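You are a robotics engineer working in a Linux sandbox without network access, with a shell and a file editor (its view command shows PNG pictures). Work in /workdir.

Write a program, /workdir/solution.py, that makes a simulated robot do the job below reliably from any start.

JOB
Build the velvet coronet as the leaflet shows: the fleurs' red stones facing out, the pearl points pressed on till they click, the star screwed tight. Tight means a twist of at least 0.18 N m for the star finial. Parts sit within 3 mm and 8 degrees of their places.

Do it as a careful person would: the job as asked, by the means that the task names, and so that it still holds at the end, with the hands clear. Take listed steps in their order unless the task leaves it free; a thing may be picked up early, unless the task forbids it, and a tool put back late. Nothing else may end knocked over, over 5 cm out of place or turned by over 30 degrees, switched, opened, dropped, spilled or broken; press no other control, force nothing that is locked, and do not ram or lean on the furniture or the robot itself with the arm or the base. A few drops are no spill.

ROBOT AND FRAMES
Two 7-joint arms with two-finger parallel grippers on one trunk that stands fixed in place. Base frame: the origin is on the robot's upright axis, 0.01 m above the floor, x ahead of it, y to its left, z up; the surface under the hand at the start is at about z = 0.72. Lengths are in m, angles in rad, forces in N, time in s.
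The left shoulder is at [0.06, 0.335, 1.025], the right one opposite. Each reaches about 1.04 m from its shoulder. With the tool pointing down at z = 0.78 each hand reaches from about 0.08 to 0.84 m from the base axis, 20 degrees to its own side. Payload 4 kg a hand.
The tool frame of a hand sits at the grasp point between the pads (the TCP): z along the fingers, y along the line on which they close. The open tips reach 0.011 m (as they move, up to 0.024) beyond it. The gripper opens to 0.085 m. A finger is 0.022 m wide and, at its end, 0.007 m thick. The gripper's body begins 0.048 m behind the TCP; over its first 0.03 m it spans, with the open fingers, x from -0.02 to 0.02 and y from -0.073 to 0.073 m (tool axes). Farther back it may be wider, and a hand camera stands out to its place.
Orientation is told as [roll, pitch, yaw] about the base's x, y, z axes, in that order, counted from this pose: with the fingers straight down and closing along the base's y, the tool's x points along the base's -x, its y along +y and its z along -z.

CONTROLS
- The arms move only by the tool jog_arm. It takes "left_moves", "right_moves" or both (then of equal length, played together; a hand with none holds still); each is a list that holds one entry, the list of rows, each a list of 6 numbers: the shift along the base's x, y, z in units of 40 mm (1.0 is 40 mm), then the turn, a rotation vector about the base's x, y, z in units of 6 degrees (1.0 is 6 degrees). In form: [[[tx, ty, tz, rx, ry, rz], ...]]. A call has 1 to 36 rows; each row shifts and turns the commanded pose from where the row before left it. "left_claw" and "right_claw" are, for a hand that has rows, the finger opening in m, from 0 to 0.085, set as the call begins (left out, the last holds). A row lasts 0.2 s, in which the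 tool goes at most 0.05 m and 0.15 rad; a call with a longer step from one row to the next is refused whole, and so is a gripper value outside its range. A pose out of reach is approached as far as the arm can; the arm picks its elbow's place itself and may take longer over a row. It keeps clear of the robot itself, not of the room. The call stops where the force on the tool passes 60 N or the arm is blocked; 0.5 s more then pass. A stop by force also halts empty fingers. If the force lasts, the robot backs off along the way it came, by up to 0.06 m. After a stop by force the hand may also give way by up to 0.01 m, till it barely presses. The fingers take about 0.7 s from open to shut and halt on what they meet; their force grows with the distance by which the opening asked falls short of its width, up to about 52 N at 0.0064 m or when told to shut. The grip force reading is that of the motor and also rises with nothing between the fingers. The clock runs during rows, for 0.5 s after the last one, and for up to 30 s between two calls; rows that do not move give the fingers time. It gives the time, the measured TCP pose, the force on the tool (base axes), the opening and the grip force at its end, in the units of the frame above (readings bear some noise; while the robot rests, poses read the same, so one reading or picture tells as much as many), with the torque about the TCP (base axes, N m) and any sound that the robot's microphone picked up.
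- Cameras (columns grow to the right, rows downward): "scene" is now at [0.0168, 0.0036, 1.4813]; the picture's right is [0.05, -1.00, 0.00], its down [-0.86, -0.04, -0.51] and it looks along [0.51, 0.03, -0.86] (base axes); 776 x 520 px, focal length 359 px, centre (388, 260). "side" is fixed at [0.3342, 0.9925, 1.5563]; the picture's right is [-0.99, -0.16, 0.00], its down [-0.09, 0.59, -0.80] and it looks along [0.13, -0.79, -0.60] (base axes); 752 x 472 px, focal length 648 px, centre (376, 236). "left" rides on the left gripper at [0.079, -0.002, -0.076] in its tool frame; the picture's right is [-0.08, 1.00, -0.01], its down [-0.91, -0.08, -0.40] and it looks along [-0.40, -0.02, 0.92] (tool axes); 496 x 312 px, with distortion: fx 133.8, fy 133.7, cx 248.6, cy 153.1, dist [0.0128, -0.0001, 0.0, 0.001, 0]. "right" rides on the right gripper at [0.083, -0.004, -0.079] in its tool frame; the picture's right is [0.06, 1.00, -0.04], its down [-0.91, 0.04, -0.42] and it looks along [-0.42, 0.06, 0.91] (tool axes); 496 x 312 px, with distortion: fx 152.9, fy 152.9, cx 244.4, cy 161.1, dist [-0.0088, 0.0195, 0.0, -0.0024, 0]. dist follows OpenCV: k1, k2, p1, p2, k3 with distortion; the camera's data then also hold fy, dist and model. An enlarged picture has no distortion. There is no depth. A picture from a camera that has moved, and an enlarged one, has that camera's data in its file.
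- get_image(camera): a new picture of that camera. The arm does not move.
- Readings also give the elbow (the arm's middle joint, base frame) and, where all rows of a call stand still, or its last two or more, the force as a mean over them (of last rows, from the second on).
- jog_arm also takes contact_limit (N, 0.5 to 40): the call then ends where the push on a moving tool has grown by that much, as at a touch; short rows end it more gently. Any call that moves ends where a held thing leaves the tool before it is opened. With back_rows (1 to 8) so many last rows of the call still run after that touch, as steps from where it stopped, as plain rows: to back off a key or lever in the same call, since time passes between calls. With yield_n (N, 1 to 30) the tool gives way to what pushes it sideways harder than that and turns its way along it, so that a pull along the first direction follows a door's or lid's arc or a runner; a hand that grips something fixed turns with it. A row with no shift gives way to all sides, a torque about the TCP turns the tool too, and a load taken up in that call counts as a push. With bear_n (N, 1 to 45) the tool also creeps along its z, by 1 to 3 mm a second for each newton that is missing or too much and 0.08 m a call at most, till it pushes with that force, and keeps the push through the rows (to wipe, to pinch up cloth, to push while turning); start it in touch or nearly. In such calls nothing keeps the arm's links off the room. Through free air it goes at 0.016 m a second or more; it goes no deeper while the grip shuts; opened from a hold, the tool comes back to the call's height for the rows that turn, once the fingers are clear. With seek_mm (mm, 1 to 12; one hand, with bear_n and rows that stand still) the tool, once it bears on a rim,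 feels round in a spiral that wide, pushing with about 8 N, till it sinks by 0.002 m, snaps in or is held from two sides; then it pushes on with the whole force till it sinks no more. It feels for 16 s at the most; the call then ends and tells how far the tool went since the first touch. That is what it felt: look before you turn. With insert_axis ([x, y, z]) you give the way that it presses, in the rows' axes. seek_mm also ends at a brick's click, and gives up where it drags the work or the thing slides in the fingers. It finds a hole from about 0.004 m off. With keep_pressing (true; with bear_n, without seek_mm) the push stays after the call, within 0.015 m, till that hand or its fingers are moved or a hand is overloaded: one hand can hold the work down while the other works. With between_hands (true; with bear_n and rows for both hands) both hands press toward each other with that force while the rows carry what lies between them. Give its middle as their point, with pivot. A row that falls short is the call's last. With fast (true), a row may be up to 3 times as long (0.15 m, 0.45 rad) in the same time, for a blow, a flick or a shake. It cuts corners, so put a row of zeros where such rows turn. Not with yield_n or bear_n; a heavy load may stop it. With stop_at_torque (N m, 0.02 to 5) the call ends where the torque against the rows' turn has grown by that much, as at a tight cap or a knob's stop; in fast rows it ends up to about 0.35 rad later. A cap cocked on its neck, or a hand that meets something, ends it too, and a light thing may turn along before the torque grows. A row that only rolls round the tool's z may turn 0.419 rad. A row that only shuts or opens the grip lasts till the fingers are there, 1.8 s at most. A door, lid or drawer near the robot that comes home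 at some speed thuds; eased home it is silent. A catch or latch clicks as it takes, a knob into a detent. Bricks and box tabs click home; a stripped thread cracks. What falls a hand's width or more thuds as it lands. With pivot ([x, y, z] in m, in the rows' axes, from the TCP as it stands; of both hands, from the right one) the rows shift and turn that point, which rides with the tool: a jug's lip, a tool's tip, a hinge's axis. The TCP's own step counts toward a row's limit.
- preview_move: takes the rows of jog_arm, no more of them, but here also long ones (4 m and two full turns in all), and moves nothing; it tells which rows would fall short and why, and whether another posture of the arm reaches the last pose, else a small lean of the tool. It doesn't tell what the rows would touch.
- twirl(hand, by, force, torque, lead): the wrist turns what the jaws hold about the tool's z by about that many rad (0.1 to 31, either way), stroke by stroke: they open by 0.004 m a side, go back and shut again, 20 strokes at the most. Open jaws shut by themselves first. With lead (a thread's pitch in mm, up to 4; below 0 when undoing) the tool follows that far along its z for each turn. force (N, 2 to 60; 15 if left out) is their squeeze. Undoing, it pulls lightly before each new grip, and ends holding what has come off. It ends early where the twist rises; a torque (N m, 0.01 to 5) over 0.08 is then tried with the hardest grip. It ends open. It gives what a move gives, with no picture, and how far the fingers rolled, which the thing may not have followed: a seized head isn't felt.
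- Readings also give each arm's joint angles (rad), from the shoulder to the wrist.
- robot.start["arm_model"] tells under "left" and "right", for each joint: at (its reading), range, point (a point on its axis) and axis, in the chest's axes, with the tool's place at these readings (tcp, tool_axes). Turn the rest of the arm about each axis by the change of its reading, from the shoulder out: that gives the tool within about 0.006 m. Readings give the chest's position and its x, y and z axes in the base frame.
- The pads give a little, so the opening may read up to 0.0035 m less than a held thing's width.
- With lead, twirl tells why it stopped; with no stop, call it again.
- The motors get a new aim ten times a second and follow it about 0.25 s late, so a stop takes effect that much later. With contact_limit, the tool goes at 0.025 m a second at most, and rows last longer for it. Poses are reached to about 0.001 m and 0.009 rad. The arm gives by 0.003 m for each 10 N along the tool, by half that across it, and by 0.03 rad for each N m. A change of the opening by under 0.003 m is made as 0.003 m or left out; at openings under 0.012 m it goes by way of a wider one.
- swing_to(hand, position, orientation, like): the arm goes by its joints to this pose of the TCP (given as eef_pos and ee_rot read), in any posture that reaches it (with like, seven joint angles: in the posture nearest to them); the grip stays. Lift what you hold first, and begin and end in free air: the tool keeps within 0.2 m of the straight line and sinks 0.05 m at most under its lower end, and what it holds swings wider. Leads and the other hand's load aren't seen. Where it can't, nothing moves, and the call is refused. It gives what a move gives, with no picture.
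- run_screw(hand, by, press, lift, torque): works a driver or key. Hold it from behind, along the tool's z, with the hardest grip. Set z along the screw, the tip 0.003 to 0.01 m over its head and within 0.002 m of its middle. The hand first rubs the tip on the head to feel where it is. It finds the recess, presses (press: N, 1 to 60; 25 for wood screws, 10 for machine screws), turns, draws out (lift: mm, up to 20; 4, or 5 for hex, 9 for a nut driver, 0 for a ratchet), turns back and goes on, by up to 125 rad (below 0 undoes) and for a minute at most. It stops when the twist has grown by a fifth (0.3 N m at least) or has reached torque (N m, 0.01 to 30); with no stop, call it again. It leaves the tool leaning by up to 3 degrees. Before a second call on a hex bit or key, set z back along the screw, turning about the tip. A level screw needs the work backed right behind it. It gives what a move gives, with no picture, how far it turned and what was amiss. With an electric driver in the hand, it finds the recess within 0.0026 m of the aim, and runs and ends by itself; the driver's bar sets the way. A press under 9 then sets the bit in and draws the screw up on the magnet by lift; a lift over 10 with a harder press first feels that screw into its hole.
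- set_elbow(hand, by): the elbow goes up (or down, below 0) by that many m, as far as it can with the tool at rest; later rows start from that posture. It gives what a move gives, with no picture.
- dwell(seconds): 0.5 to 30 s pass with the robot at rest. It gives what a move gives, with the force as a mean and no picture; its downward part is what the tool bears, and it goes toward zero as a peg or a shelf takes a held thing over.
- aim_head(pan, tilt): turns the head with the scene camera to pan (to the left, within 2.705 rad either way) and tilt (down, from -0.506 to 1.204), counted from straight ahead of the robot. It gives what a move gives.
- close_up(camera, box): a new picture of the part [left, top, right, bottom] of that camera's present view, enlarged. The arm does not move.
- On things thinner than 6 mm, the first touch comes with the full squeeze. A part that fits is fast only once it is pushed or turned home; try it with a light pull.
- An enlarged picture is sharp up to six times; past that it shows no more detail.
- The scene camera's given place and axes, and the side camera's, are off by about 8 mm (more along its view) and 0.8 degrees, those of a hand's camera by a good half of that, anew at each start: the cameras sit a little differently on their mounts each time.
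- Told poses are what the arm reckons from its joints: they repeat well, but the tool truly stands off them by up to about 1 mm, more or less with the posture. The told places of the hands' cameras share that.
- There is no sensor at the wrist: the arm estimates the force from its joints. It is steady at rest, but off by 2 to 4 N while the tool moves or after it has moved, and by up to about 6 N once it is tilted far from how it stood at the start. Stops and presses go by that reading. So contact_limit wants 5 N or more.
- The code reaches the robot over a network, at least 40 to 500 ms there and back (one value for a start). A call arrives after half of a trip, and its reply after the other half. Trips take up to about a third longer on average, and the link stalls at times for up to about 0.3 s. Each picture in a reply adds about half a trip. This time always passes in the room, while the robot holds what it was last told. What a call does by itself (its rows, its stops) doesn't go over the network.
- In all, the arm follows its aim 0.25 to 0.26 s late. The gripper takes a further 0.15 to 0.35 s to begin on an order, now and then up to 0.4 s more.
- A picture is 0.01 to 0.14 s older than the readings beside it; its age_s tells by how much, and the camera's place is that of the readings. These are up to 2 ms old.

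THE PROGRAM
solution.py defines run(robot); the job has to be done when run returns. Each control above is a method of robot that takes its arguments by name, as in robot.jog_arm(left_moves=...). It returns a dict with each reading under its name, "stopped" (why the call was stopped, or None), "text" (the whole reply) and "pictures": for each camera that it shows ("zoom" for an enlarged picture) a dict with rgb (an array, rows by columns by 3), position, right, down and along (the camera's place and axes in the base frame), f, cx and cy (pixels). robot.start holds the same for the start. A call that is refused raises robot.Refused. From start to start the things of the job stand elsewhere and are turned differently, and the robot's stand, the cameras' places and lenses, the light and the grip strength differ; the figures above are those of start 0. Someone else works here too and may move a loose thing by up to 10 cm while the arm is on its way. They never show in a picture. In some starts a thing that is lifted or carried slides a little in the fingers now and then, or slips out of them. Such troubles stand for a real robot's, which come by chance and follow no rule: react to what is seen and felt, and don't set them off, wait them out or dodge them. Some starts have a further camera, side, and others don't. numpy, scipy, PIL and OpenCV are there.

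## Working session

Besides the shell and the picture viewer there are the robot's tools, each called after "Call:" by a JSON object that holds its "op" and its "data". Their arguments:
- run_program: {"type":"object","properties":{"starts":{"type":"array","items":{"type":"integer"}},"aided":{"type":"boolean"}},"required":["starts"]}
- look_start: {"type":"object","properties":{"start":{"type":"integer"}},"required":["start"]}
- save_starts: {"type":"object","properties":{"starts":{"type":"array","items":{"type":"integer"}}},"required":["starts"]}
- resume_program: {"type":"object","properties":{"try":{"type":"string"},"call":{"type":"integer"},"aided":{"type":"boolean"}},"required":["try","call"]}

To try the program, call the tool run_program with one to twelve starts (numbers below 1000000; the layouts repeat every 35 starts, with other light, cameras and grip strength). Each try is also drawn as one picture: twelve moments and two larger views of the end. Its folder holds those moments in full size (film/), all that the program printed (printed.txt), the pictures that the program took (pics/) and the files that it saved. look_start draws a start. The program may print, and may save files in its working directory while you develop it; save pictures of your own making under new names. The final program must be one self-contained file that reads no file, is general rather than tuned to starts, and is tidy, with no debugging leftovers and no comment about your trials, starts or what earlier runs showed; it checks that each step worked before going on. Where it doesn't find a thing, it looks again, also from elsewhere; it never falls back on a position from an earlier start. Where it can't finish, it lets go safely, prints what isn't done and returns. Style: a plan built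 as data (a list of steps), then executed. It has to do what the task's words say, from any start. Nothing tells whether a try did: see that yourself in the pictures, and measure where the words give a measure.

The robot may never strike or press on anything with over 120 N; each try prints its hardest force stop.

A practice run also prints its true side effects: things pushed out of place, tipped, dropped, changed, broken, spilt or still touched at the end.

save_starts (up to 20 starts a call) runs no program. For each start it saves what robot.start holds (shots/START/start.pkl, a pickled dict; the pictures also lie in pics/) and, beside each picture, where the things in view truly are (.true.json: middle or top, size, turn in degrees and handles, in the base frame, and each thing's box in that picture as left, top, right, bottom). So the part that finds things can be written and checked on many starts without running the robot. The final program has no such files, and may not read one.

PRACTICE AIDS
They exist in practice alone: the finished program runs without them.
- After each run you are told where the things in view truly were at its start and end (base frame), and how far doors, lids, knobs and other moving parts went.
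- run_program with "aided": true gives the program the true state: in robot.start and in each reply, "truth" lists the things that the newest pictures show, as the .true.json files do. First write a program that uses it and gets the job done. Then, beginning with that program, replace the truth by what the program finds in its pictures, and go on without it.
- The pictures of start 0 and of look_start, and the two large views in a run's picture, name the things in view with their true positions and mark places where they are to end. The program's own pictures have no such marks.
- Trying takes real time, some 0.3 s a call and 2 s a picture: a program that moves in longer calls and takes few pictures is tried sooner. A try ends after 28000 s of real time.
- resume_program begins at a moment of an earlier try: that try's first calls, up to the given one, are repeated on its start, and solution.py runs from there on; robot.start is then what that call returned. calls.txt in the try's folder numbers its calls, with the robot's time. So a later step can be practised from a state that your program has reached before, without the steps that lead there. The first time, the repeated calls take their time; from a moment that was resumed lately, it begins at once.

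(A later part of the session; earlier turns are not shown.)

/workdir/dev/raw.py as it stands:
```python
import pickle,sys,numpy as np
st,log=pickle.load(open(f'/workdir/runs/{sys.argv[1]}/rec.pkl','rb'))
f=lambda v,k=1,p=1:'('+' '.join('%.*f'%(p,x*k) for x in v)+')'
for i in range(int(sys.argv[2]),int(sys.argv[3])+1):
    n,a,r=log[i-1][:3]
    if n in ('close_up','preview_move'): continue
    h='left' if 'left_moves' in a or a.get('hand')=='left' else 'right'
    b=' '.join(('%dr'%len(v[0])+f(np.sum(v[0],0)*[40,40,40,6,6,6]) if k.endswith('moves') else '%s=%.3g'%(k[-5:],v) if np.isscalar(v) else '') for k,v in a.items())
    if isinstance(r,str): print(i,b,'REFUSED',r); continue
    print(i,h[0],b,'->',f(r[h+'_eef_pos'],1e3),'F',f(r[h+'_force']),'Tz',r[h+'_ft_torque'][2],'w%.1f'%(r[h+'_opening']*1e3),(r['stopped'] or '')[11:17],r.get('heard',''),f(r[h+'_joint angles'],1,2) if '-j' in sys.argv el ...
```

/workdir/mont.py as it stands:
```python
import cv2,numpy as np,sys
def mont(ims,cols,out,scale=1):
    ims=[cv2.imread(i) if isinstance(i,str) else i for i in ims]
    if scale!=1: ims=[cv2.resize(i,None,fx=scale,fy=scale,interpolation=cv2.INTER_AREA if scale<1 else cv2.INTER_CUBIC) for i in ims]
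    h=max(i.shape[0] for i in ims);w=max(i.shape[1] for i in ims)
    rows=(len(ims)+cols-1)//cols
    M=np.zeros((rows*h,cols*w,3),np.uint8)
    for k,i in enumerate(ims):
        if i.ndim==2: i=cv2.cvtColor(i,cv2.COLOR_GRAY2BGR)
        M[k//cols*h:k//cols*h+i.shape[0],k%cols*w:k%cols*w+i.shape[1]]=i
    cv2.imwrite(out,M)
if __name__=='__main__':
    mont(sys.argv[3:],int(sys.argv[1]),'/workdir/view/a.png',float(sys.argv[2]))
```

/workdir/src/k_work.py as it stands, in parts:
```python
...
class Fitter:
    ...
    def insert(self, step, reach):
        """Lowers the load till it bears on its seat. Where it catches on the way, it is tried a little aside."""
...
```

Call:
{"op": "run_program", "data": {"starts": [27,30], "aided": true}}

```text
start 27: the program ran to its end; ended at 1068 s after 587 calls; force stops 0; side effects: none; picture: runs/032_start27/film.png
truly, at the start (base frame, m): coronet band middle [0.628, 0.05, 0.808], turned -104.0 degrees; velvet dome middle [0.609, 0.276, 0.77], turned -104.0 degrees; silver arch middle [0.716, 0.25, 0.775], turned -104.0 degrees; gold arch middle [0.777, 0.236, 0.778], turned -104.0 degrees; gold fleur middle [0.488, -0.08, 0.763], turned 76.0 degrees; gold fleur middle [0.56, -0.085, 0.764], turned 76.0 degrees; gold fleur middle [0.627, -0.101, 0.764], turned 76.0 degrees; gold fleur middle [0.694, -0.117, 0.764], turned 76.0 degrees; gold collar middle [0.486, -0.194, 0.738], turned -104.0 degrees; blue orb middle [0.586, -0.253, 0.747], turned 151.0 degrees; pearl point middle [0.427, -0.2, 0.74], turned -110.0 degrees; pearl point middle [0.445, -0.123, 0.74], turned 74.0 degrees; pearl point middle [0.614, -0.159, 0.75], turned -104.0 degrees; pearl point middle [0.702, -0.308, 0.731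], turned -88.0 degrees; star finial middle [0.637, -0.285, 0.735], turned 155.0 degrees; coronet board middle [0.628, 0.05, 0.736], turned -104.0 degrees
truly, at the end (base frame, m): coronet band middle [0.627, 0.05, 0.808], turned -104.0 degrees; velvet dome middle [0.628, 0.05, 0.79], turned 44.0 degrees; silver arch middle [0.628, 0.05, 0.795], turned -103.0 degrees; gold arch middle [0.777, 0.236, 0.778], turned -104.0 degrees; gold fleur middle [0.61, -0.021, 0.789], turned -104.0 degrees; gold fleur middle [0.644, 0.122, 0.789], turned 76.0 degrees; gold fleur middle [0.556, 0.067, 0.789], turned 166.0 degrees; gold fleur middle [0.699, 0.033, 0.789], turned -14.0 degrees; gold collar middle [0.486, -0.194, 0.738], turned -104.0 degrees; blue orb middle [0.586, -0.253, 0.747], turned 151.0 degrees; pearl point middle [0.59, 0.112, 0.792], turned 136.0 degrees; pearl point middle [0.689, 0.088, 0.792], turned -119.0 degrees; pearl point middle [0.664, -0.011, 0.792], turned -100.0 degrees; pearl point middle [0.566, 0.013, 0.792], turned 31.0 degrees; star finial middle [0.637, -0.286, 0.735], turned 155.0 degrees
Stopped: there is no room to grip the gold arch.
Not done: the gold arch, the collar, the orb, the star.
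real 1584 wait 1236 cpu 350 calls 587 pics 172

start 30: the program ran to its end; ended at 1525 s after 808 calls; force stops 0; side effects: none; picture: runs/032_start30/film.png
truly, at the start (base frame, m): coronet band middle [0.487, -0.04, 0.814], turned -92.0 degrees; velvet dome middle [0.42, 0.186, 0.775], turned -92.0 degrees; silver arch middle [0.535, 0.182, 0.78], turned -92.0 degrees; gold arch middle [0.599, 0.18, 0.783], turned -92.0 degrees; gold fleur middle [0.36, -0.168, 0.768], turned 98.0 degrees; gold fleur middle [0.446, -0.192, 0.769], turned 88.0 degrees; gold fleur middle [0.518, -0.194, 0.769], turned 88.0 degrees; gold fleur middle [0.589, -0.197, 0.769], turned 88.0 degrees; gold collar middle [0.393, -0.318, 0.741], turned -92.0 degrees; blue orb middle [0.354, -0.356, 0.75], turned -179.0 degrees; pearl point middle [0.392, -0.242, 0.743], turned 53.0 degrees; pearl point middle [0.474, -0.376, 0.739], turned -95.0 degrees; pearl point middle [0.515, -0.255, 0.754], turned -92.0 degrees; pearl point middle [0.537, -0.394, 0.734], turned 14.0 degrees; star finial middle [0.562, -0.324, 0.756], turned -92.0 degrees; coronet board middle [0.487, -0.04, 0.74], turned -92.0 degrees
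truly, at the end (base frame, m): coronet band middle [0.487, -0.041, 0.814], turned -93.0 degrees; velvet dome middle [0.488, -0.041, 0.795], turned -48.0 degrees; silver arch middle [0.488, -0.041, 0.8], turned 87.0 degrees; gold arch middle [0.488, -0.041, 0.803], turned 177.0 degrees; gold fleur middle [0.412, -0.038, 0.794], turned 176.0 degrees; gold fleur middle [0.484, -0.117, 0.794], turned -92.0 degrees; gold fleur middle [0.491, 0.035, 0.794], turned 87.0 degrees; gold fleur middle [0.563, -0.045, 0.794], turned -3.0 degrees; gold collar middle [0.487, -0.041, 0.85], turned -102.0 degrees; blue orb middle [0.487, -0.041, 0.869], turned 128.0 degrees; pearl point middle [0.542, 0.009, 0.798], turned 42.0 degrees; pearl point middle [0.437, 0.014, 0.798], turned -48.0 degrees; pearl point middle [0.538, -0.096, 0.798], turned -76.0 degrees; pearl point middle [0.432, -0.092, 0.798], turned 45.0 degrees; star finial middle [0.487, -0.041, 0.903], turned -79.0 degrees
The coronet is built.
real 2932 wait 2759 cpu 176 calls 808 pics 153
```

```bash
cd /workdir && p=runs/031_start30/pics; python3 mont.py 4 0.55 $(for n in 157 166 167 191 223 270 316 363 441 482 512 573; do echo $p/${n}_zoom.png; done); python3 - <<'E'
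import itertools
L=[l.split() for l in open('/workdir/runs/031_start30/calls.txt')]
out=[];
for k,g in itertools.groupby([l for l in L if l[3]!='preview_move'],key=lambda l:l[3]):
    g=list(g); out.append('%s@%s:%s*%d'%(g[0][0],g[0][1][:-2],k[:2],len(g)))
print(' '.join(out[20:150]))
E
```

```text
32@57:cl*1 34@65:jo*1 35@65:cl*1 37@69:jo*1 38@69:cl*1 40@75:jo*1 41@76:cl*1 43@80:jo*1 44@81:cl*1 46@85:jo*1 47@86:cl*7 55@119:jo*1 56@119:cl*1 58@124:jo*1 59@124:cl*1 61@130:jo*1 62@130:cl*1 63@133:jo*5 70@150:cl*4 74@154:jo*5 79@161:cl*2 82@168:jo*2 85@170:cl*1 87@174:jo*1 88@175:cl*1 90@181:jo*1 91@181:cl*1 92@184:jo*5 99@199:cl*4 103@203:jo*5 108@211:cl*2 111@216:jo*2 114@219:cl*1 116@224:jo*1 117@224:cl*1 119@229:jo*1 120@230:cl*1 121@233:jo*5 128@246:cl*4 132@250:jo*5 137@258:cl*2 140@265:jo*2 143@268:cl*1 145@271:jo*1 146@271:cl*1 148@278:jo*1 149@279:cl*1 150@282:jo*5 157@295:cl*4 161@300:jo*5 166@307:cl*2 169@318:jo*2 172@320:cl*1 174@323:jo*1 175@324:cl*1 177@330:jo*1 178@330:cl*1 179@333:jo*5 186@344:cl*4 190@348:jo*7 197@358:cl*2 200@369:jo*2 203@373:cl*1 205@376:jo*1 206@376:cl*1 208@383:jo*1 209@384:cl*1 210@387:jo*5 217@401:cl*2 219@404:jo*7 229@426:cl*4 233@430:jo*7 240@440:cl*2 243@449:jo*2 246@456:cl*1 248@459:jo*1 249@459:cl*1 251@466:jo*1 252@467:cl*1 253@470:jo*5 260@488:cl*2 262@492:jo*7 272@511:cl*4 276@516:jo*7 283@525:cl*2 286@533:jo*2 289@536:cl*1 291@539:jo*1 292@539:cl*1 294@548:jo*1 295@548:cl*1 296@551:jo*6 304@573:cl*2 306@577:jo*7 316@598:cl*4 320@602:jo*8 328@613:cl*2 331@618:jo*2 334@621:cl*1 336@624:jo*1 337@624:cl*1 339@630:jo*1 340@630:cl*6 347@641:jo*1 348@641:cl*1 368@657:jo*1 369@671:sw*1 371@677:jo*1 372@677:cl*1 374@684:jo*2 377@690:cl*1 379@693:jo*1 380@693:cl*1 382@701:jo*1 383@701:cl*1 384@704:jo*5 391@721:cl*4 395@725:jo*15 410@756:cl*2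 413@762:jo*2 416@765:cl*1 418@767:jo*1 419@768:cl*1 421@775:jo*1 422@776:cl*1 423@779:jo*5 430@793:cl*4 434@798:jo*5 439@808:cl*2 442@813:jo*2
```

View /workdir/view/a.png

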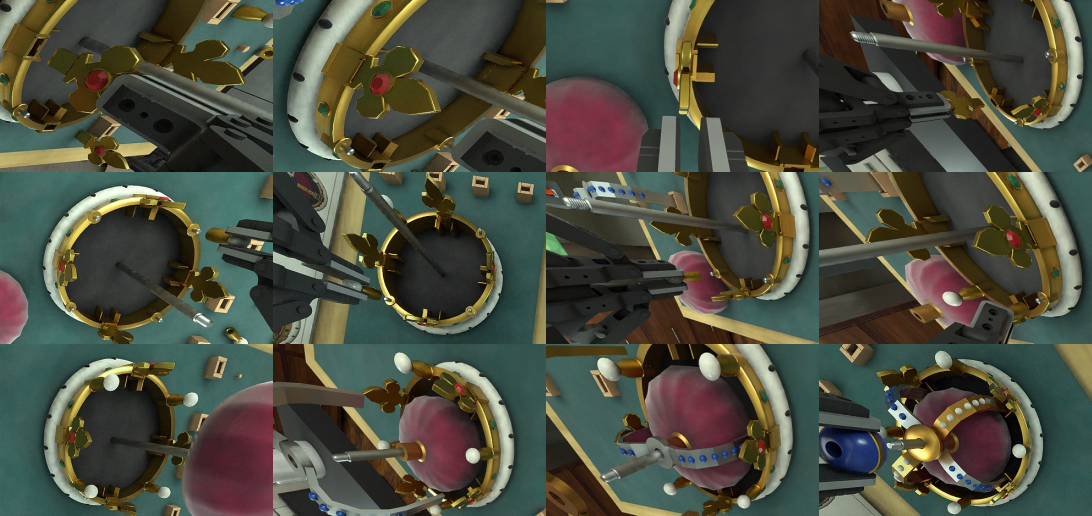

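```bash
cd /workdir && p=runs/031_start30/pics; python3 - <<'E'
import cv2,sys
sys.path.insert(0,'/workdir')
from mont import mont
ims=[]
for n in (440,441,458,459,481,482,488,489,511,512,519,520,542,543,572,573):
    im=cv2.imread('/workdir/runs/031_start30/pics/%03d_zoom.png'%n); cv2.putText(im,str(n),(5,30),0,1,(0,255,255),2); ims.append(im)
mont(ims,4,'/workdir/view/a.png',0.8)
E
```

```text
(no output)
```

View /workdir/view/a.png

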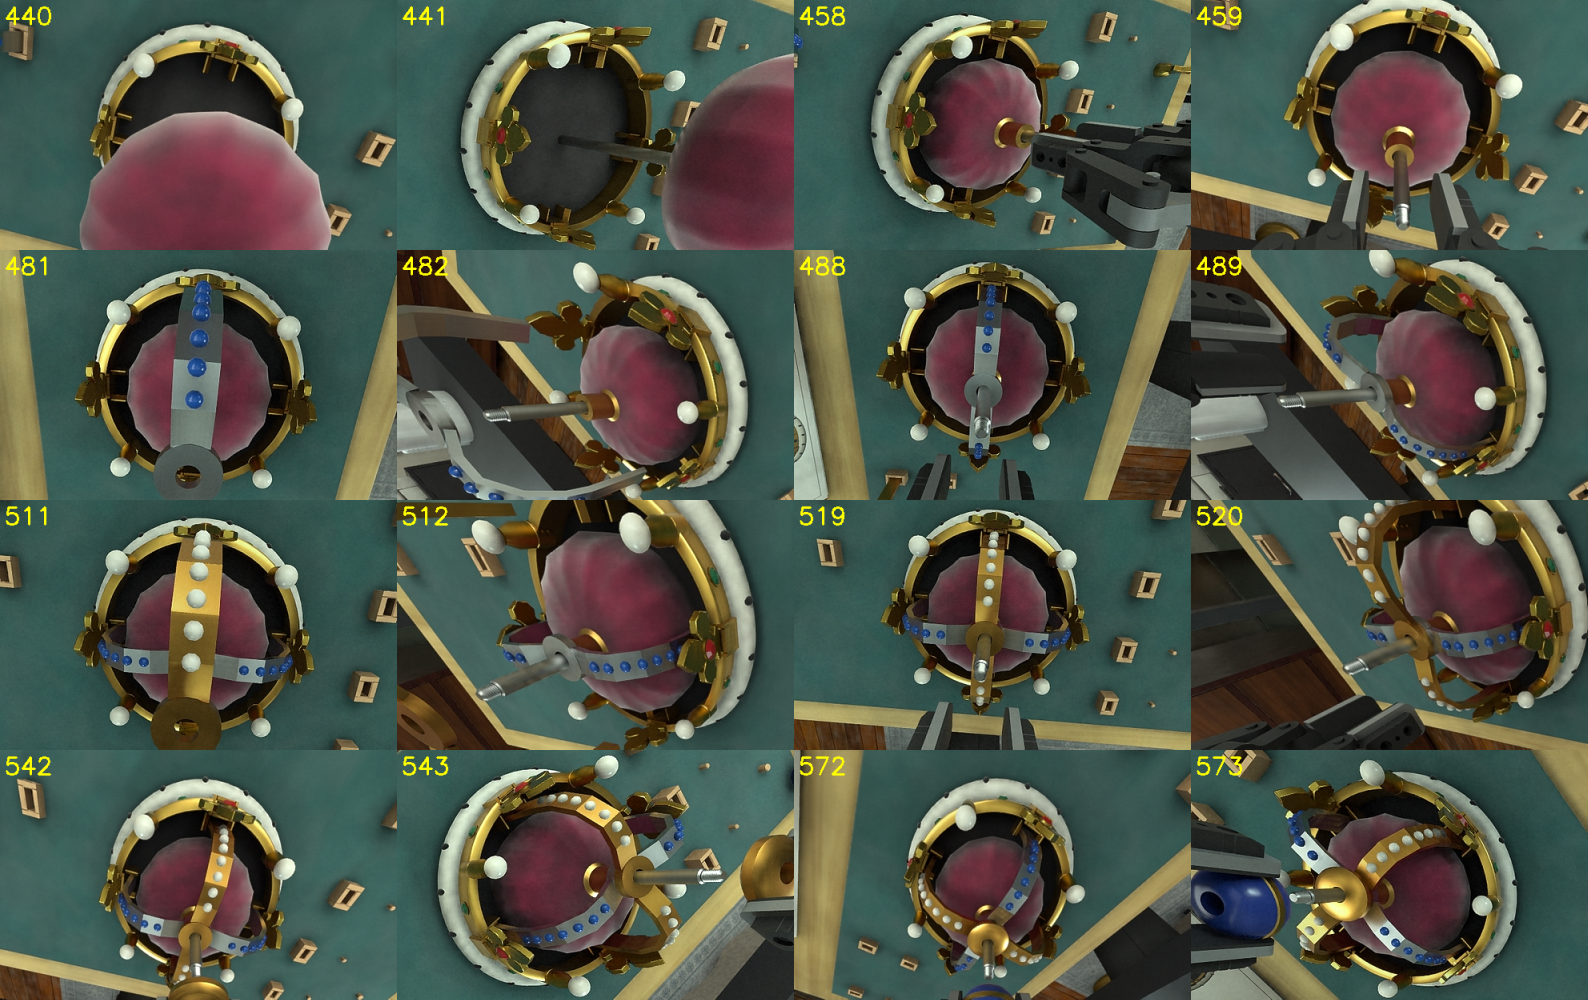

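```bash
cd /workdir && python3 - <<'E'
import cv2,sys,itertools
sys.path.insert(0,'/workdir')
from mont import mont
ims=[]
for n in (572,573,579,580,601,602,635,636,690,691,724,725,734,735,962,963):
    im=cv2.imread('/workdir/runs/031_start30/pics/%03d_zoom.png'%n); cv2.putText(im,str(n),(5,30),0,1,(0,255,255),2); ims.append(im)
mont(ims,4,'/workdir/view/a.png',0.8)
L=[l.split() for l in open('/workdir/runs/031_start30/calls.txt')]
out=[];
for k,g in itertools.groupby([l for l in L if l[3]!='preview_move'],key=lambda l:l[3]):
    g=list(g); out.append('%s@%s:%s*%d'%(g[0][0],g[0][1][:-2],k[:2],len(g)))
print(' '.join(out[150:]))
E
```

```text
445@817:cl*1 447@820:jo*1 448@820:cl*1 450@827:jo*1 451@828:cl*1 452@831:jo*5 459@844:cl*4 463@848:jo*5 468@859:cl*2 471@865:jo*2 474@870:cl*1 476@876:jo*1 477@876:cl*1 479@881:jo*1 480@882:cl*1 481@884:jo*5 488@899:cl*4 492@903:jo*5 497@913:cl*2 500@918:jo*2 503@926:cl*1 505@930:jo*1 506@930:cl*1 508@934:jo*1 509@935:cl*1 510@938:jo*5 517@951:cl*4 521@956:jo*5 526@965:cl*2 529@970:jo*2 532@973:cl*1 534@976:jo*1 535@976:cl*1 537@983:jo*1 538@984:cl*1 539@987:jo*5 546@1000:cl*4 550@1004:jo*22 572@1032:dw*1 574@1036:jo*3 579@1048:cl*4 583@1053:jo*22 605@1080:dw*1 607@1084:jo*8 618@1106:cl*1 620@1108:jo*1 621@1109:cl*1 623@1116:jo*1 624@1116:cl*1 625@1119:jo*5 632@1134:cl*4 636@1139:jo*22 658@1169:dw*1 660@1173:jo*3 665@1184:cl*4 670@1190:jo*3 675@1197:cl*4 679@1201:jo*201 899@1635:cl*2 902@1640:jo*1
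```

View /workdir/view/a.png

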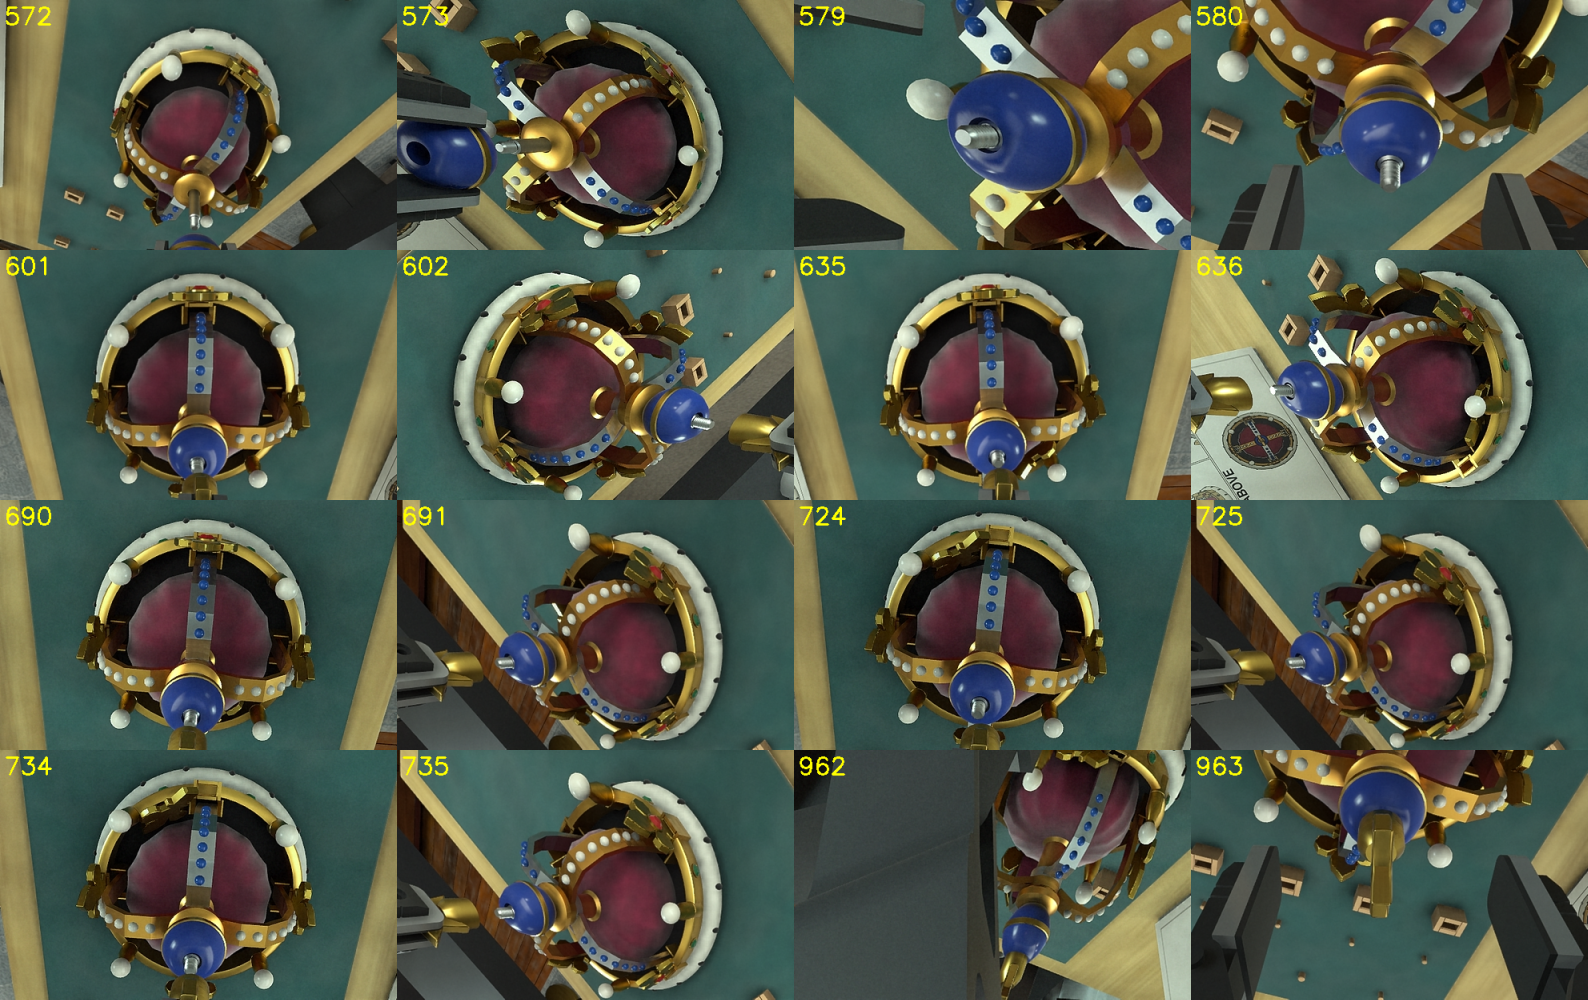

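```bash
cd /workdir && grep -n -A16 "STEP the star" runs/032_start30/trace.txt | cut -c1-200 | head -60; grep bearings runs/032_start30/trace.txt; cat src/d_rig.py
```

```text
153:[475] STEP the star clock 938.90
154-[483]  inspect star (280.9 84.1 19.9) 0.71 e(0.2 -0.2 -0.5) t0/0
155-[486]  confirm (0.2 0.0 0.1 -0.1 0.1 0.5) 0.66 low 0.60 e(0.4 -0.2 -0.4) t0/0
156-[486]  close_in right fit tilt0 w6 open20 cost 0.0
157-[488]  gripped 6.00 (0.4 -0.2 1.2 -0.1 0.0 -0.1)
158-[497]  aim (-0.4 0.1 0.2 0.0 1.4 0.3) band (0.1 -0.1 -0.1) e(-0.2 0.2 1.2) t0/0 part e(0.0 0.4 -0.9) t2/1
159-[497]  insert right fit tilt1 w6 open20 cost 0.0
160-[499]   ! jog_arm touch 
161-[499]  inserted (0.1 0.7 2.7 -0.6 -0.2 -0.4) F (-1.2 0.7 0.6)
162-[502]  twist 20.00 did 20.00 z 146.87 yaw 159.65 T 0.03 F (-1.8 1.1 10.9) w 6.00 j7 -2.50
163-[508]  close_in right fit tilt0 w6 open64 cost inf
164-[510]  gripped 6.00 (0.1 0.1 -0.5 -0.0 -0.1 -0.1)
165-[514]  twist 159.00 did 159.18 z 143.93 yaw 0.47 T 0.16 F (-3.2 -0.3 17.9) w 6.00 j7 -2.19
166-[518]  close_in right fit tilt0 w6 open64 cost inf
167-[520]  gripped 6.00 (0.3 0.8 -0.4 -0.0 -0.2 -0.0)
168-[524]   ! jog_arm the torque grew by the amount asked 
169-[524]  twist 177.33 did 36.61 z 143.95 yaw 143.86 T 0.05 F (0.7 1.7 -0.6) w 6.00 j7 0.00
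[53] bearings k 105.22 e(0.5 -0.5 1.2) t0/0 table (374.6 116.9 -0.1)


# ---------------------------------------------------------------- the robot

ROW = np.array([0.04] * 3 + [6 * DEG] * 3)
UPPER_ARM, FOREARM, WRIST = 0.4208, 0.3143, 0.3095
MOST_ROLL = 2.85
GIVE, MOST_GIVE = 0.7 * MM, 0.034
WIDE_OPEN = 0.085
BACK_OFF = 0.04


def shoulder(hand):
    return np.array([0.06, 0.33 * SIDE[hand], 1.025])


def tip(opening):
    """How far the fingertips reach beyond the tool's centre point."""
    return np.sqrt((57.15 * MM) ** 2 - (opening / 2 - 5.5 * MM) ** 2) - 33 * MM


@lru_cache(maxsize=256)
def hand_boxes(wide, narrow):
    """Boxes in the tool's frame that hold the hand at any opening between these two."""
    inner, outer, end = narrow / 2 / MM, wide / 2 / MM, tip(narrow) / MM
    finger = [(11, inner, outer + 7.5, end - 37.5, end), (7.5, inner, outer + 16, end - 12, end - 4),
              (7.5, inner, outer + 20, end - 24, end - 12), (12, inner, outer + 25, end - 38, end - 24)]
    finger += [(20, inner + 5 - 0.4 * inner * i, min(outer + 33 + 10 * i, 74), end - 50 - 12 * i, end - 38 - 12 * i)
               for i in range(3)]
    body = [(-20, 20, min(outer + 64, 74), -80, -48), (-39, 39, 39, -125, -78), (-47, 47, 47, -350, -125),
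            (-65, -37, 20, -125, -85), (60, 104, 24, -125, -72), (35, 78, 48, -170, -125)]
    boxes = [((-x, side * near, back), (x, side * far, front)) for x, near, far, back, front in finger for side in (-1, 1)]
    boxes += [((low, -y, back), (high, y, front)) for low, high, y, back, front in body]
    return np.sort(boxes, axis=1) * MM


class Posture:
    """About how an arm stands, with its elbow up, at some tool poses.

    stretch is the distance from the shoulder to the wrist. swing, bend and roll
    are the wrist's three joints; twist is swing and roll together. Where the
    wrist is nearly straight or bent upward, only the twist is sure.
    """

    def __init__(self, hand, tools):
        side, way = SIDE[hand], tools[..., :3, 3] - WRIST * tools[..., :3, 2] - shoulder(hand)
        self.stretch, ahead = length(way), unit(way)
        hinge = unit(np.cross(ahead, (0, 0, 1)))
        cosine = np.clip((self.stretch ** 2 + FOREARM ** 2 - UPPER_ARM ** 2) / (2 * self.stretch * FOREARM), -1, 1)
        forearm = cosine[..., None] * ahead + np.sqrt(1 - cosine ** 2)[..., None] * np.cross(ahead, hinge)
        wrist = np.stack([np.cross(hinge, forearm), hinge, forearm], -2) @ tools[..., :3, :3]
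        self.bend = np.arccos(np.clip(wrist[..., 2, 2], -1, 1))
        self.swing = side * np.arctan2(-wrist[..., 1, 2], -wrist[..., 0, 2])
        self.sure = (self.bend > 0.3) & (abs(self.swing) < 1.9)
        twist = side * np.arctan2(wrist[..., 1, 0] - wrist[..., 0, 1], wrist[..., 0, 0] + wrist[..., 1, 1])
        self.roll = np.where(self.sure, -side * np.arctan2(wrist[..., 2, 1], wrist[..., 2, 0]), twist)
        self.twist = self.roll + self.swing * self.sure


def rows_of(poses):
    return np.array([difference(start, goal) for start, goal in zip(poses, poses[1:])]) / ROW


class Arm:
    def __init__(self, rig, hand):
        self.rig, self.hand = rig, hand
        self.offset = np.zeros(3)
        self.aim = self.pose
        self.load, self.grip, self.gripped_at = None, None, 0
        self.setbacks = []

    def reading(self, name):
        return np.array(self.rig.readings[f"{self.hand}_{name}"], float)

    @property
    def pose(self):
        rotation = Rotation.from_euler("xyz", self.reading("ee_rot")).as_matrix()
        return pose(self.reading("eef_pos") + self.offset, rotation) @ DOWN

    @property
    def opening(self):
        return float(self.reading("opening"))

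    @property
    def roll(self):
        return self.reading("joint angles")[6]

    @property
    def other(self):
        return self.rig.arms[OTHER[self.hand]]

    @property
    def camera(self):
        return self.rig.cameras[self.hand]

    @property
    def hold(self):
        """The grip as the load now sits in the fingers."""
        return replace(self.grip, frame=inverse(self.load.local))

    @property
    def has_lost_hold(self):
        return bool(self.load) and self.gripped_at - self.opening > max(2 * MM, 0.12 * self.gripped_at)

    def wariness(self, tool):
        """A cost for tool poses like those at which something has gone wrong in this step."""
        return 3 * sum(close(shift(z=(tool - bad)[2, 3]) @ bad, tool, 0.045, 10 * DEG) for bad in self.setbacks)

    def room(self, roll):
        """How far the wrist can turn clockwise from this roll."""
        return MOST_ROLL - SIDE[self.hand] * roll

    def correct(self, offset):
        """Takes note of how far the tool truly stands off its readings."""
        self.aim, self.offset = pose(offset - self.offset) @ self.aim, offset

    def links(self):
        """Points on the forearm and on the upper arm."""
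        joints = [apply(self.pose, (0, 0, -WRIST)), self.reading("elbow"), shoulder(self.hand)]
        return [np.concatenate(np.linspace(a, b, 8)[:, None] + ball(0.05, 0, "robot", 8).points)
                for a, b in zip(joints, joints[1:])]

    def solids(self):
        opening = self.grip.width + 2.5 * MM if self.load else self.opening
        boxes = hand_boxes(opening, opening) + [[-0.5 * MM], [0.5 * MM]]
        return (placed(self.pose, [block(*box.T, "robot") for box in boxes])
                + [Solid(link, "robot") for link in self.links()])

    def can_follow(self, path):
        rows = rows_of([self.aim, *path[::-(len(path) // 36 + 1)][::-1]])
        return "fall short" not in self.rig.call("preview_move", **{f"{self.hand}_moves": [rows.tolist()]})["text"]

    def follow(self, path, opening=None, pressing=False, **options):
        """Takes the tool through these poses, one a row, and tells whether something stopped it."""
        if opening is not None:
            options[f"{self.hand}_claw"] = float(min(opening, WIDE_OPEN))
        for done in range(0, len(path), 36):
            poses = [self.aim, *path[done:done + 36]]
            rows = rows_of(poses)
            reply = self.rig.call("jog_arm", **{f"{self.hand}_moves": [rows.tolist()]}, **options)
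            reached = self.pose
            astray = not pressing and not close(poses[-1], reached, 4 * MM, 3 * DEG)
            if reply["stopped"]:
                line = [moved(start, row * ROW * i / 10) for start, row in zip(poses, rows) for i in range(11)]
                nearest = min(line, key=lambda tool: length(difference(tool, reached) / ROW))
                self.aim = nearest if "row's line" in reply["stopped"] else reached
            elif "out of reach" in reply["text"] or astray and length(self.reading("force")) < 7:
                self.aim = reached
            else:
                self.aim = moved(poses[-1], (0 if pressing else 0.3) * difference(poses[-1], reached))
            if self.has_lost_hold or self.other.has_lost_hold:
                raise Trouble("the part has slipped")
            if reply["stopped"]:
                return True
            if astray:
                raise Trouble(f"the {self.hand} hand has not reached its goal")
        return False

    def slide(self, goal, step=0.012, **options):
        """Takes the tool straight to a pose near by, and tells whether something stopped it."""
        way = difference(self.aim, goal)
        count = int(max(length(way[:3]) / step, length(way[3:]) / 0.1)) + 1
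        return self.follow([moved(self.aim, way * (i + 1) / count) for i in range(count)], **options)

    def feel(self, goal, force=10.0, step=3 * MM):
        """Takes the tool slowly toward a pose, and tells whether it has touched something on the way."""
        return self.slide(goal, step, pressing=True, contact_limit=force)

    def bear(self, force, done=lambda: False):
        """Presses straight down, harder and harder. The arm gives outward too, so its aim leans against that.

        An arm that has given very far counts as blocked, so that last part of the way is gone at once.
        """
        spot, idle = self.pose, self.reading("force")
        lean = np.r_[0.3 * unit((shoulder(self.hand) - spot[:3, 3])[:2]), -1, 0, 0, 0]
        depth, push = 0, np.zeros(3)
        while push[2] < force - 2 and depth < MOST_GIVE and (spot - self.pose)[2, 3] < 4 * MM and not done():
            deeper = depth + min(force - push[2], 7) * GIVE
            depth = deeper if deeper < MOST_GIVE else max(deeper, depth * force / max(push[2], 0.6 * force))
            if self.slide(moved(shift(z=(self.pose - spot)[2, 3]) @ spot, lean * depth), 3 * MM, pressing=True):
                break
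            push, lean = self.reading("force") - idle, difference(self.pose, self.aim)
            lean[:2] += 0.5 * GIVE * push[:2]
            lean /= max(-lean[2], 0.7 * depth)

    def ease(self):
        """Stops pressing."""
        self.slide(self.pose, 6 * MM, pressing=True)

    def set_fingers(self, opening):
        self.follow([self.aim] * 3, opening, pressing=True)

    def take(self, part, grip):
        """Takes note of a part that the fingers have shut on, and so brought to the middle."""
        aside = (inverse(self.pose) @ part.pose @ grip.frame)[1, 3]
        part.put(pose(-aside * self.pose[:3, 1]) @ part.pose, self)
        self.load, self.grip, self.gripped_at = part, grip, self.opening

    def release(self, opening, frame, carrier=None):
        """Lets go of the load, which then has this pose."""
        self.load.put(frame, carrier)
        self.load = None
        self.ease()
        self.set_fingers(opening)

    def withdraw(self):
        self.slide(self.aim @ shift(z=-BACK_OFF))


class Camera:
    def __init__(self, rig, name, picture):
        self.rig, self.name = rig, name
        self.arm = rig.arms.get(name)
        self.whole = View(picture)
        self.mount = inverse(self.arm.pose) @ self.whole.told if self.arm else self.whole.told
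        self.correction = np.eye(4)

    @property
    def pose(self):
        return (self.arm.pose if self.arm else np.eye(4)) @ self.mount @ self.correction

    def look(self, points, tiles=(1, 1)):
        """An enlarged view of these points, pieced together from so many pictures across and down."""
        size, tiles = self.whole.size, np.array(tiles)
        pixels = np.clip(self.whole.pixels(apply(inverse(self.pose), points)), 0, size)
        low, high = pixels.min(0), pixels.max(0)
        box = np.minimum(np.ceil(size * max(*((high - low) / tiles + 2) / size, 1 / 6)), size)
        tiles = np.clip(np.ceil((high - low - 2) / (box - 2)), 1, tiles).astype(int)
        first = np.rint((low + high - (box - 2) * tiles) / 2 - 1)
        corners = [np.clip(first + (box - 2) * index, 0, size - box) for index in np.ndindex(*tiles)]
        replies = [self.rig.call("close_up", camera=self.name, box=[int(edge) for edge in (*corner, *corner + box)])
                   for corner in corners]
        view = View(pieced([reply["pictures"]["zoom"] for reply in replies]),
                    [solid for arm in self.rig.arms.values() for solid in arm.solids()])
        return self.corrected(view)

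    def corrected(self, view):
        view.pose = pose(self.arm.offset if self.arm else 0) @ view.told @ self.correction
        return view


class Rig:
    """The robot with its latest readings and the sounds that it has heard."""

    def __init__(self, robot):
        self.robot = robot
        self.readings = dict(robot.start)
        self.sounds = []
        self.arms = {hand: Arm(self, hand) for hand in HANDS}
        self.cameras = {name: Camera(self, name, robot.start["pictures"][name]) for name in ("scene", *HANDS)}

    def call(self, control, **arguments):
        try:
            reply = getattr(self.robot, control)(**arguments)
        except self.robot.Refused as refusal:
            raise Trouble(f"{control} was refused: {refusal}") from refusal
        self.readings.update(reply)
        if reply.get("heard"):
            self.sounds.append(str(reply["heard"]))
        return reply

    def start_afresh(self):
        self.sounds.clear()
        for arm in self.arms.values():
            arm.setbacks.clear()

    def has_heard(self, sound):
        return any(sound in heard for heard in self.sounds)
```

```bash
cd /workdir && sed -n '169,260p' runs/032_start30/trace.txt | grep -v "close_in\|gripped" | cut -c1-200; python3 dev/raw.py 032_start30 497 503; for r in runs/029_* runs/028_*; do grep -A200 "STEP the star" $r/trace.txt | grep "aim\|inserted" | tail -2 | sed 's/.*band ([^)]*)//; s/ F .*//' | tr '\n' ' '; echo; done
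```

```text
[524]  twist 177.33 did 36.61 z 143.95 yaw 143.86 T 0.05 F (0.7 1.7 -0.6) w 6.00 j7 0.00
[535]  twist 12.00 did 12.20 z 143.46 yaw 132.00 T 0.02 F (-2.5 1.3 27.9) w 6.00 j7 -0.17
[536]  twist 12.00 did 11.86 z 143.46 yaw 120.14 T 0.15 F (-1.8 -0.6 28.1) w 6.00 j7 -0.34
[537]  twist 12.00 did 12.09 z 143.46 yaw 108.05 T 0.11 F (-3.5 0.3 27.3) w 6.00 j7 -0.52
[538]  twist 12.00 did 11.80 z 143.37 yaw 96.24 T -0.04 F (-4.3 0.6 27.3) w 6.00 j7 -0.70
[539]  twist 12.00 did 11.99 z 143.37 yaw 84.26 T 0.12 F (-3.7 1.0 27.0) w 6.00 j7 -0.88
[540]  twist 12.00 did 11.80 z 143.37 yaw 72.46 T -0.05 F (-3.3 1.8 26.8) w 6.00 j7 -1.07
[541]  twist 12.00 did 12.43 z 143.27 yaw 60.02 T 0.07 F (-3.3 0.7 27.8) w 6.00 j7 -1.26
[542]  twist 12.00 did 11.86 z 143.27 yaw 48.16 T 0.05 F (-4.3 0.2 27.0) w 6.00 j7 -1.44
[543]  twist 12.00 did 12.09 z 143.27 yaw 36.07 T -0.15 F (-3.7 0.8 26.7) w 6.00 j7 -1.62
[548]  twist 53.29 did 53.40 z 142.99 yaw 163.07 T 0.20 F (-0.4 1.6 20.6) w 6.00 j7 -2.43
[558]  twist 164.10 did 163.48 z 142.68 yaw 179.37 T 0.11 F (-2.8 1.2 19.1) w 6.00 j7 -2.17
[568]  twist 178.42 did 177.74 z 142.79 yaw 1.51 T -0.06 F (-2.9 3.2 18.0) w 6.00 j7 -2.13
[578]   ! jog_arm the torque grew by the amount asked 
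[578]  twist 180.00 did 23.43 z 142.77 yaw 157.96 T -0.15 F (-1.4 1.7 0.4) w 6.00 j7 0.25
[589]  twist 12.00 did 11.75 z 142.18 yaw 146.22 T 0.08 F (-5.9 1.2 29.3) w 6.00 j7 0.07
[590]  twist 12.00 did 12.15 z 142.28 yaw 134.07 T 0.00 F (-6.5 0.8 29.7) w 6.00 j7 -0.11
[591]  twist 12.00 did 11.80 z 142.18 yaw 122.27 T 0.07 F (-5.8 1.3 28.7) w 6.00 j7 -0.29
[592]  twist 12.00 did 12.03 z 142.18 yaw 110.24 T 0.15 F (-4.1 2.1 29.5) w 6.00 j7 -0.47
[593]  twist 12.00 did 12.20 z 142.18 yaw 98.03 T -0.11 F (-4.8 2.3 28.4) w 6.00 j7 -0.65
[594]  twist 12.00 did 11.99 z 142.18 yaw 86.05 T 0.17 F (-4.2 3.0 28.4) w 6.00 j7 -0.83
[595]  twist 12.00 did 11.92 z 142.09 yaw 74.13 T -0.04 F (-3.7 2.5 28.5) w 6.00 j7 -1.01
[596]  twist 12.00 did 11.97 z 142.09 yaw 62.16 T -0.02 F (-3.9 2.6 27.9) w 6.00 j7 -1.21
[597]  twist 12.00 did 11.92 z 142.09 yaw 50.24 T -0.02 F (-3.3 4.0 25.9) w 6.00 j7 -1.39
[602]  twist 66.41 did 66.52 z 141.90 yaw 163.43 T 0.00 F (-1.2 1.3 19.5) w 6.00 j7 -2.40
[612]  twist 165.30 did 165.19 z 141.94 yaw 178.24 T 0.15 F (-0.1 -1.6 19.7) w 6.00 j7 -2.16
[622]   ! jog_arm the torque grew by the amount asked 
[622]  twist 178.59 did 142.73 z 141.76 yaw 35.45 T 0.07 F (-0.8 1.1 -0.1) w 6.00 j7 -1.59
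[633]  twist 12.00 did 11.75 z 141.37 yaw 23.99 T -0.06 F (0.2 0.9 29.3) w 6.00 j7 0.98
[634]  twist 12.00 did 12.03 z 141.37 yaw 11.95 T 0.02 F (-1.5 1.6 27.8) w 6.00 j7 0.80
[635]  twist 12.00 did 12.32 z 141.27 yaw 179.64 T 0.07 F (-1.6 1.0 28.1) w 6.00 j7 0.61
[636]  twist 12.00 did 11.69 z 141.27 yaw 167.95 T -0.10 F (-1.5 1.7 27.0) w 6.00 j7 0.43
[637]  twist 12.00 did 12.09 z 141.18 yaw 155.86 T 0.16 F (-1.3 3.6 27.5) w 6.00 j7 0.25
[638]  twist 12.00 did 11.80 z 141.18 yaw 144.06 T 0.02 F (1.7 3.9 26.6) w 6.00 j7 0.07
[639]  twist 12.00 did 12.20 z 141.18 yaw 131.85 T 0.08 F (0.9 4.8 26.0) w 6.00 j7 -0.11
[640]  twist 12.00 did 11.80 z 141.18 yaw 120.05 T -0.06 F (0.4 4.2 26.4) w 6.00 j7 -0.29
[641]  twist 12.00 did 11.97 z 141.18 yaw 108.07 T -0.14 F (0.7 4.5 26.5) w 6.00 j7 -0.47
[646]  twist 119.52 did 119.24 z 140.51 yaw 169.06 T 0.01 F (-1.5 0.3 21.4) w 6.00 j7 -2.28
[656]  twist 172.29 did 172.36 z 140.43 yaw 176.70 T 0.00 F (-1.6 -1.0 19.6) w 6.00 j7 -2.15
[666]  twist 179.62 did 179.63 z 140.33 yaw 177.07 T -0.15 F (-2.2 0.7 18.7) w 6.00 j7 -2.13
[676]   ! jog_arm the torque grew by the amount asked 
[676]  twist 180.00 did 28.71 z 140.14 yaw 148.36 T 0.10 F (-0.4 1.2 0.1) w 6.00 j7 0.16
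[687]  twist 12.00 did 11.57 z 140.02 yaw 136.91 T 0.09 F (1.0 -1.4 29.6) w 6.00 j7 -0.01
[688]  twist 12.00 did 11.92 z 140.02 yaw 124.99 T 0.17 F (0.8 -2.9 27.4) w 6.00 j7 -0.19
[689]  twist 12.00 did 11.92 z 139.92 yaw 113.07 T 0.18 F (0.3 -2.6 27.6) w 6.00 j7 -0.37
[690]  twist 12.00 did 12.20 z 139.92 yaw 100.87 T 0.17 F (1.1 -0.7 28.6) w 6.00 j7 -0.56
[691]  twist 12.00 did 11.87 z 139.92 yaw 89.00 T 0.00 F (1.3 -0.5 28.6) w 6.00 j7 -0.73
[692]  twist 12.00 did 12.20 z 139.83 yaw 76.79 T 0.00 F (3.8 0.3 27.4) w 6.00 j7 -0.92
[693]  twist 12.00 did 11.80 z 139.73 yaw 64.99 T -0.17 F (3.2 -1.2 27.9) w 6.00 j7 -1.10
[694]  twist 12.00 did 11.97 z 139.73 yaw 53.01 T 0.20 F (2.8 -0.8 27.8) w 6.00 j7 -1.28
[695]  twist 12.00 did 12.09 z 139.64 yaw 40.93 T 0.11 F (2.1 0.0 26.9) w 6.00 j7 -1.46
[700]  twist 62.40 did 62.51 z 139.54 yaw 158.30 T -0.03 F (-1.3 0.0 20.1) w 6.00 j7 -2.42
[710]   ! jog_arm the torque grew by the amount asked 
[710]  twist 165.41 did 16.84 z 140.30 yaw 141.57 T 0.15 F (0.3 -0.5 0.6) w 6.00 j7 0.07
[721]  twist 12.00 did 12.32 z 140.20 yaw 129.65 T -0.05 F (-1.4 1.0 28.2) w 6.00 j7 -0.10
[722]  twist 12.00 did 11.80 z 140.11 yaw 117.85 T 0.00 F (-2.4 0.6 27.9) w 6.00 j7 -0.28
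[723]  twist 12.00 did 11.97 z 140.11 yaw 105.88 T -0.21 F (-2.4 0.2 28.3) w 6.00 j7 -0.45
[724]  twist 12.00 did 11.97 z 140.11 yaw 93.90 T 0.07 F (-2.6 0.6 28.7) w 6.00 j7 -0.63
[725]  twist 12.00 did 12.10 z 140.02 yaw 81.80 T -0.16 F (-1.8 -0.2 27.0) w 6.00 j7 -0.82
[726]  twist 12.00 did 12.09 z 140.02 yaw 69.71 T 0.04 F (-2.7 -0.3 26.5) w 6.00 j7 -1.00
[727]  twist 12.00 did 11.92 z 140.11 yaw 57.79 T 0.06 F (-1.3 -1.1 25.8) w 6.00 j7 -1.18
[728]  twist 12.00 did 11.86 z 140.02 yaw 45.93 T 0.05 F (-0.4 -0.3 26.8) w 6.00 j7 -1.36
[729]  twist 12.00 did 12.03 z 140.02 yaw 33.90 T 0.04 F (-1.8 -0.3 26.5) w 6.00 j7 -1.55
[734]  twist 57.30 did 57.30 z 139.83 yaw 156.60 T -0.01 F (-1.5 -0.7 20.9) w 6.00 j7 -2.43
498 r 2r(0.1 -1.0 -11.6 1.5 0.0 0.1) -> (489.2 -41.5 938.4) F (-1.6 0.4 0.3) Tz 0.32 w6.0   
499 r 6r(-0.2 0.0 -17.7 0.1 0.0 0.1) limit=8 -> (488.5 -40.7 934.8) F (-1.2 0.7 0.6) Tz 0.02 w6.0 row 4   
500 r 2r(-1.3 -0.1 -5.1 -0.5 -0.2 -0.3) -> (488.3 -40.7 934.7) F (-0.8 0.5 7.9) Tz 0.18 w6.0   
501 r 1r(-0.0 -0.4 -2.0 -0.2 0.2 0.0) -> (488.4 -40.8 934.7) F (-1.2 0.5 10.9) Tz 0.12 w6.0   
502 r 3r(-0.1 -0.0 0.0 -0.1 -0.1 -20.0) -> (488.5 -40.8 934.7) F (-1.8 1.1 10.9) Tz 0.03 w6.0   
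503 r 2r(1.3 1.2 6.8 0.4 -0.2 0.0) -> (488.4 -40.8 934.7) F (-0.9 1.6 0.4) Tz -0.09 w6.0   
 e(-0.3 0.9 0.6) t0/0 part e(-0.2 0.9 -0.8) t2/1 [586]  inserted (0.3 0.2 0.8 0.3 -0.0 0.2) 
 e(0.3 0.2 1.3) t0/0 part e(0.4 0.1 -0.3) t1/0 [557]  inserted (1.2 -1.5 1.5 -0.1 -0.2 -0.1) 
 e(-0.1 0.1 0.9) t0/0 part e(0.4 -0.6 -0.3) t1/0 [556]  inserted (0.7 -0.7 0.6 0.3 0.2 -0.1) 
 e(-0.4 -0.7 1.6) t0/0 part e(-0.9 0.1 -0.8) t1/0 [555]  inserted (0.3 0.6 2.2 -0.5 -0.2 0.1) 
 e(0.4 0.5 0.7) t0/0 part e(0.9 -0.1 -1.4) t2/0 [641]  inserted (0.9 -0.1 0.2 0.2 0.3 0.1) 
 e(0.2 -0.5 1.1) t0/0 part e(0.4 -0.2 -1.5) t1/0 [532]  inserted (1.1 0.1 1.9 -0.0 0.2 0.3) 
 e(1.2 -0.2 0.5) t0/0 part e(1.1 -0.1 -1.2) t0/0 [651]  inserted (-0.2 0.9 1.9 -0.2 -0.2 -0.2) 
 e(-0.7 0.4 1.5) t0/0 part e(0.2 0.7 -0.5) t0/2 [637]  inserted (1.1 0.8 1.5 -0.4 0.3 -0.3) 
 e(0.7 0.4 0.5) t0/0 part e(1.1 0.4 -1.8) t1/0 [627]  inserted (0.4 -0.2 1.9 0.1 0.2 0.2) 
 e(0.5 0.3 1.6) t0/0 part e(0.4 -0.1 -0.1) t2/0 [583]  inserted (0.8 -0.1 1.2 0.4 0.2 0.2) 
 e(0.6 1.5 0.2) t0/0 part e(0.5 0.1 -1.0) t2/1 [603]  inserted (-0.7 -0.2 2.5 0.1 -0.1 -0.0) 
 e(0.6 0.1 0.5) t0/0 part e(0.4 1.2 -1.9) t1/0 [669]  inserted (-0.8 0.4 1.2 -0.0 -0.0 -0.1) 
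 e(0.3 0.4 0.8) t0/0 part e(0.0 0.5 -0.9) t1/0 [568]  inserted (-0.6 -0.1 0.6 0.0 -0.2 0.2) 
 e(-0.3 0.3 1.1) t0/0 part e(-0.6 0.6 -0.5) t2/0 [595]  inserted (-0.2 0.7 2.1 -0.9 -0.5 0.1) 
 e(0.0 -0.6 1.2) t0/0 part e(-0.7 -0.2 -0.8) t1/0 [525]  inserted (0.1 0.2 0.4 -0.0 -0.2 -0.0) 


 e(0.0 0.6 0.8) t0/0 part e(-0.0 0.5 -1.3) t2/0 [559]  inserted (0.4 -0.9 2.3 -0.1 0.3 -0.2) 
 e(0.6 0.9 0.5) t0/0 part e(0.0 0.1 -0.8) t2/0 [933]  inserted (-0.5 -0.6 1.0 0.0 -0.5 -0.0) 
 e(0.3 -0.6 0.8) t0/0 part e(0.2 0.0 -0.9) t2/1 [529]  inserted (-0.1 0.1 0.8 -0.1 -0.2 -0.1) 
 e(-0.0 -0.5 1.2) t0/0 part e(-0.3 -0.5 -0.7) t1/1 [607]  inserted (1.0 0.3 1.4 -0.1 0.0 0.3) 
 e(-0.4 1.5 1.8) t0/0 part e(-0.0 -0.4 -0.6) t5/0 [725]  inserted (0.3 -0.8 1.8 -0.0 -0.0 0.2) 
 e(0.3 0.8 1.8) t0/0 part e(0.8 1.3 -0.7) t2/0 [654]  inserted (-0.0 -0.2 1.2 -0.3 0.4 -0.2) 
 e(0.3 -0.2 1.5) t0/0 part e(-0.3 -0.6 -0.4) t1/1 [619]  inserted (1.1 1.8 2.0 -0.1 -0.3 0.0) 
```

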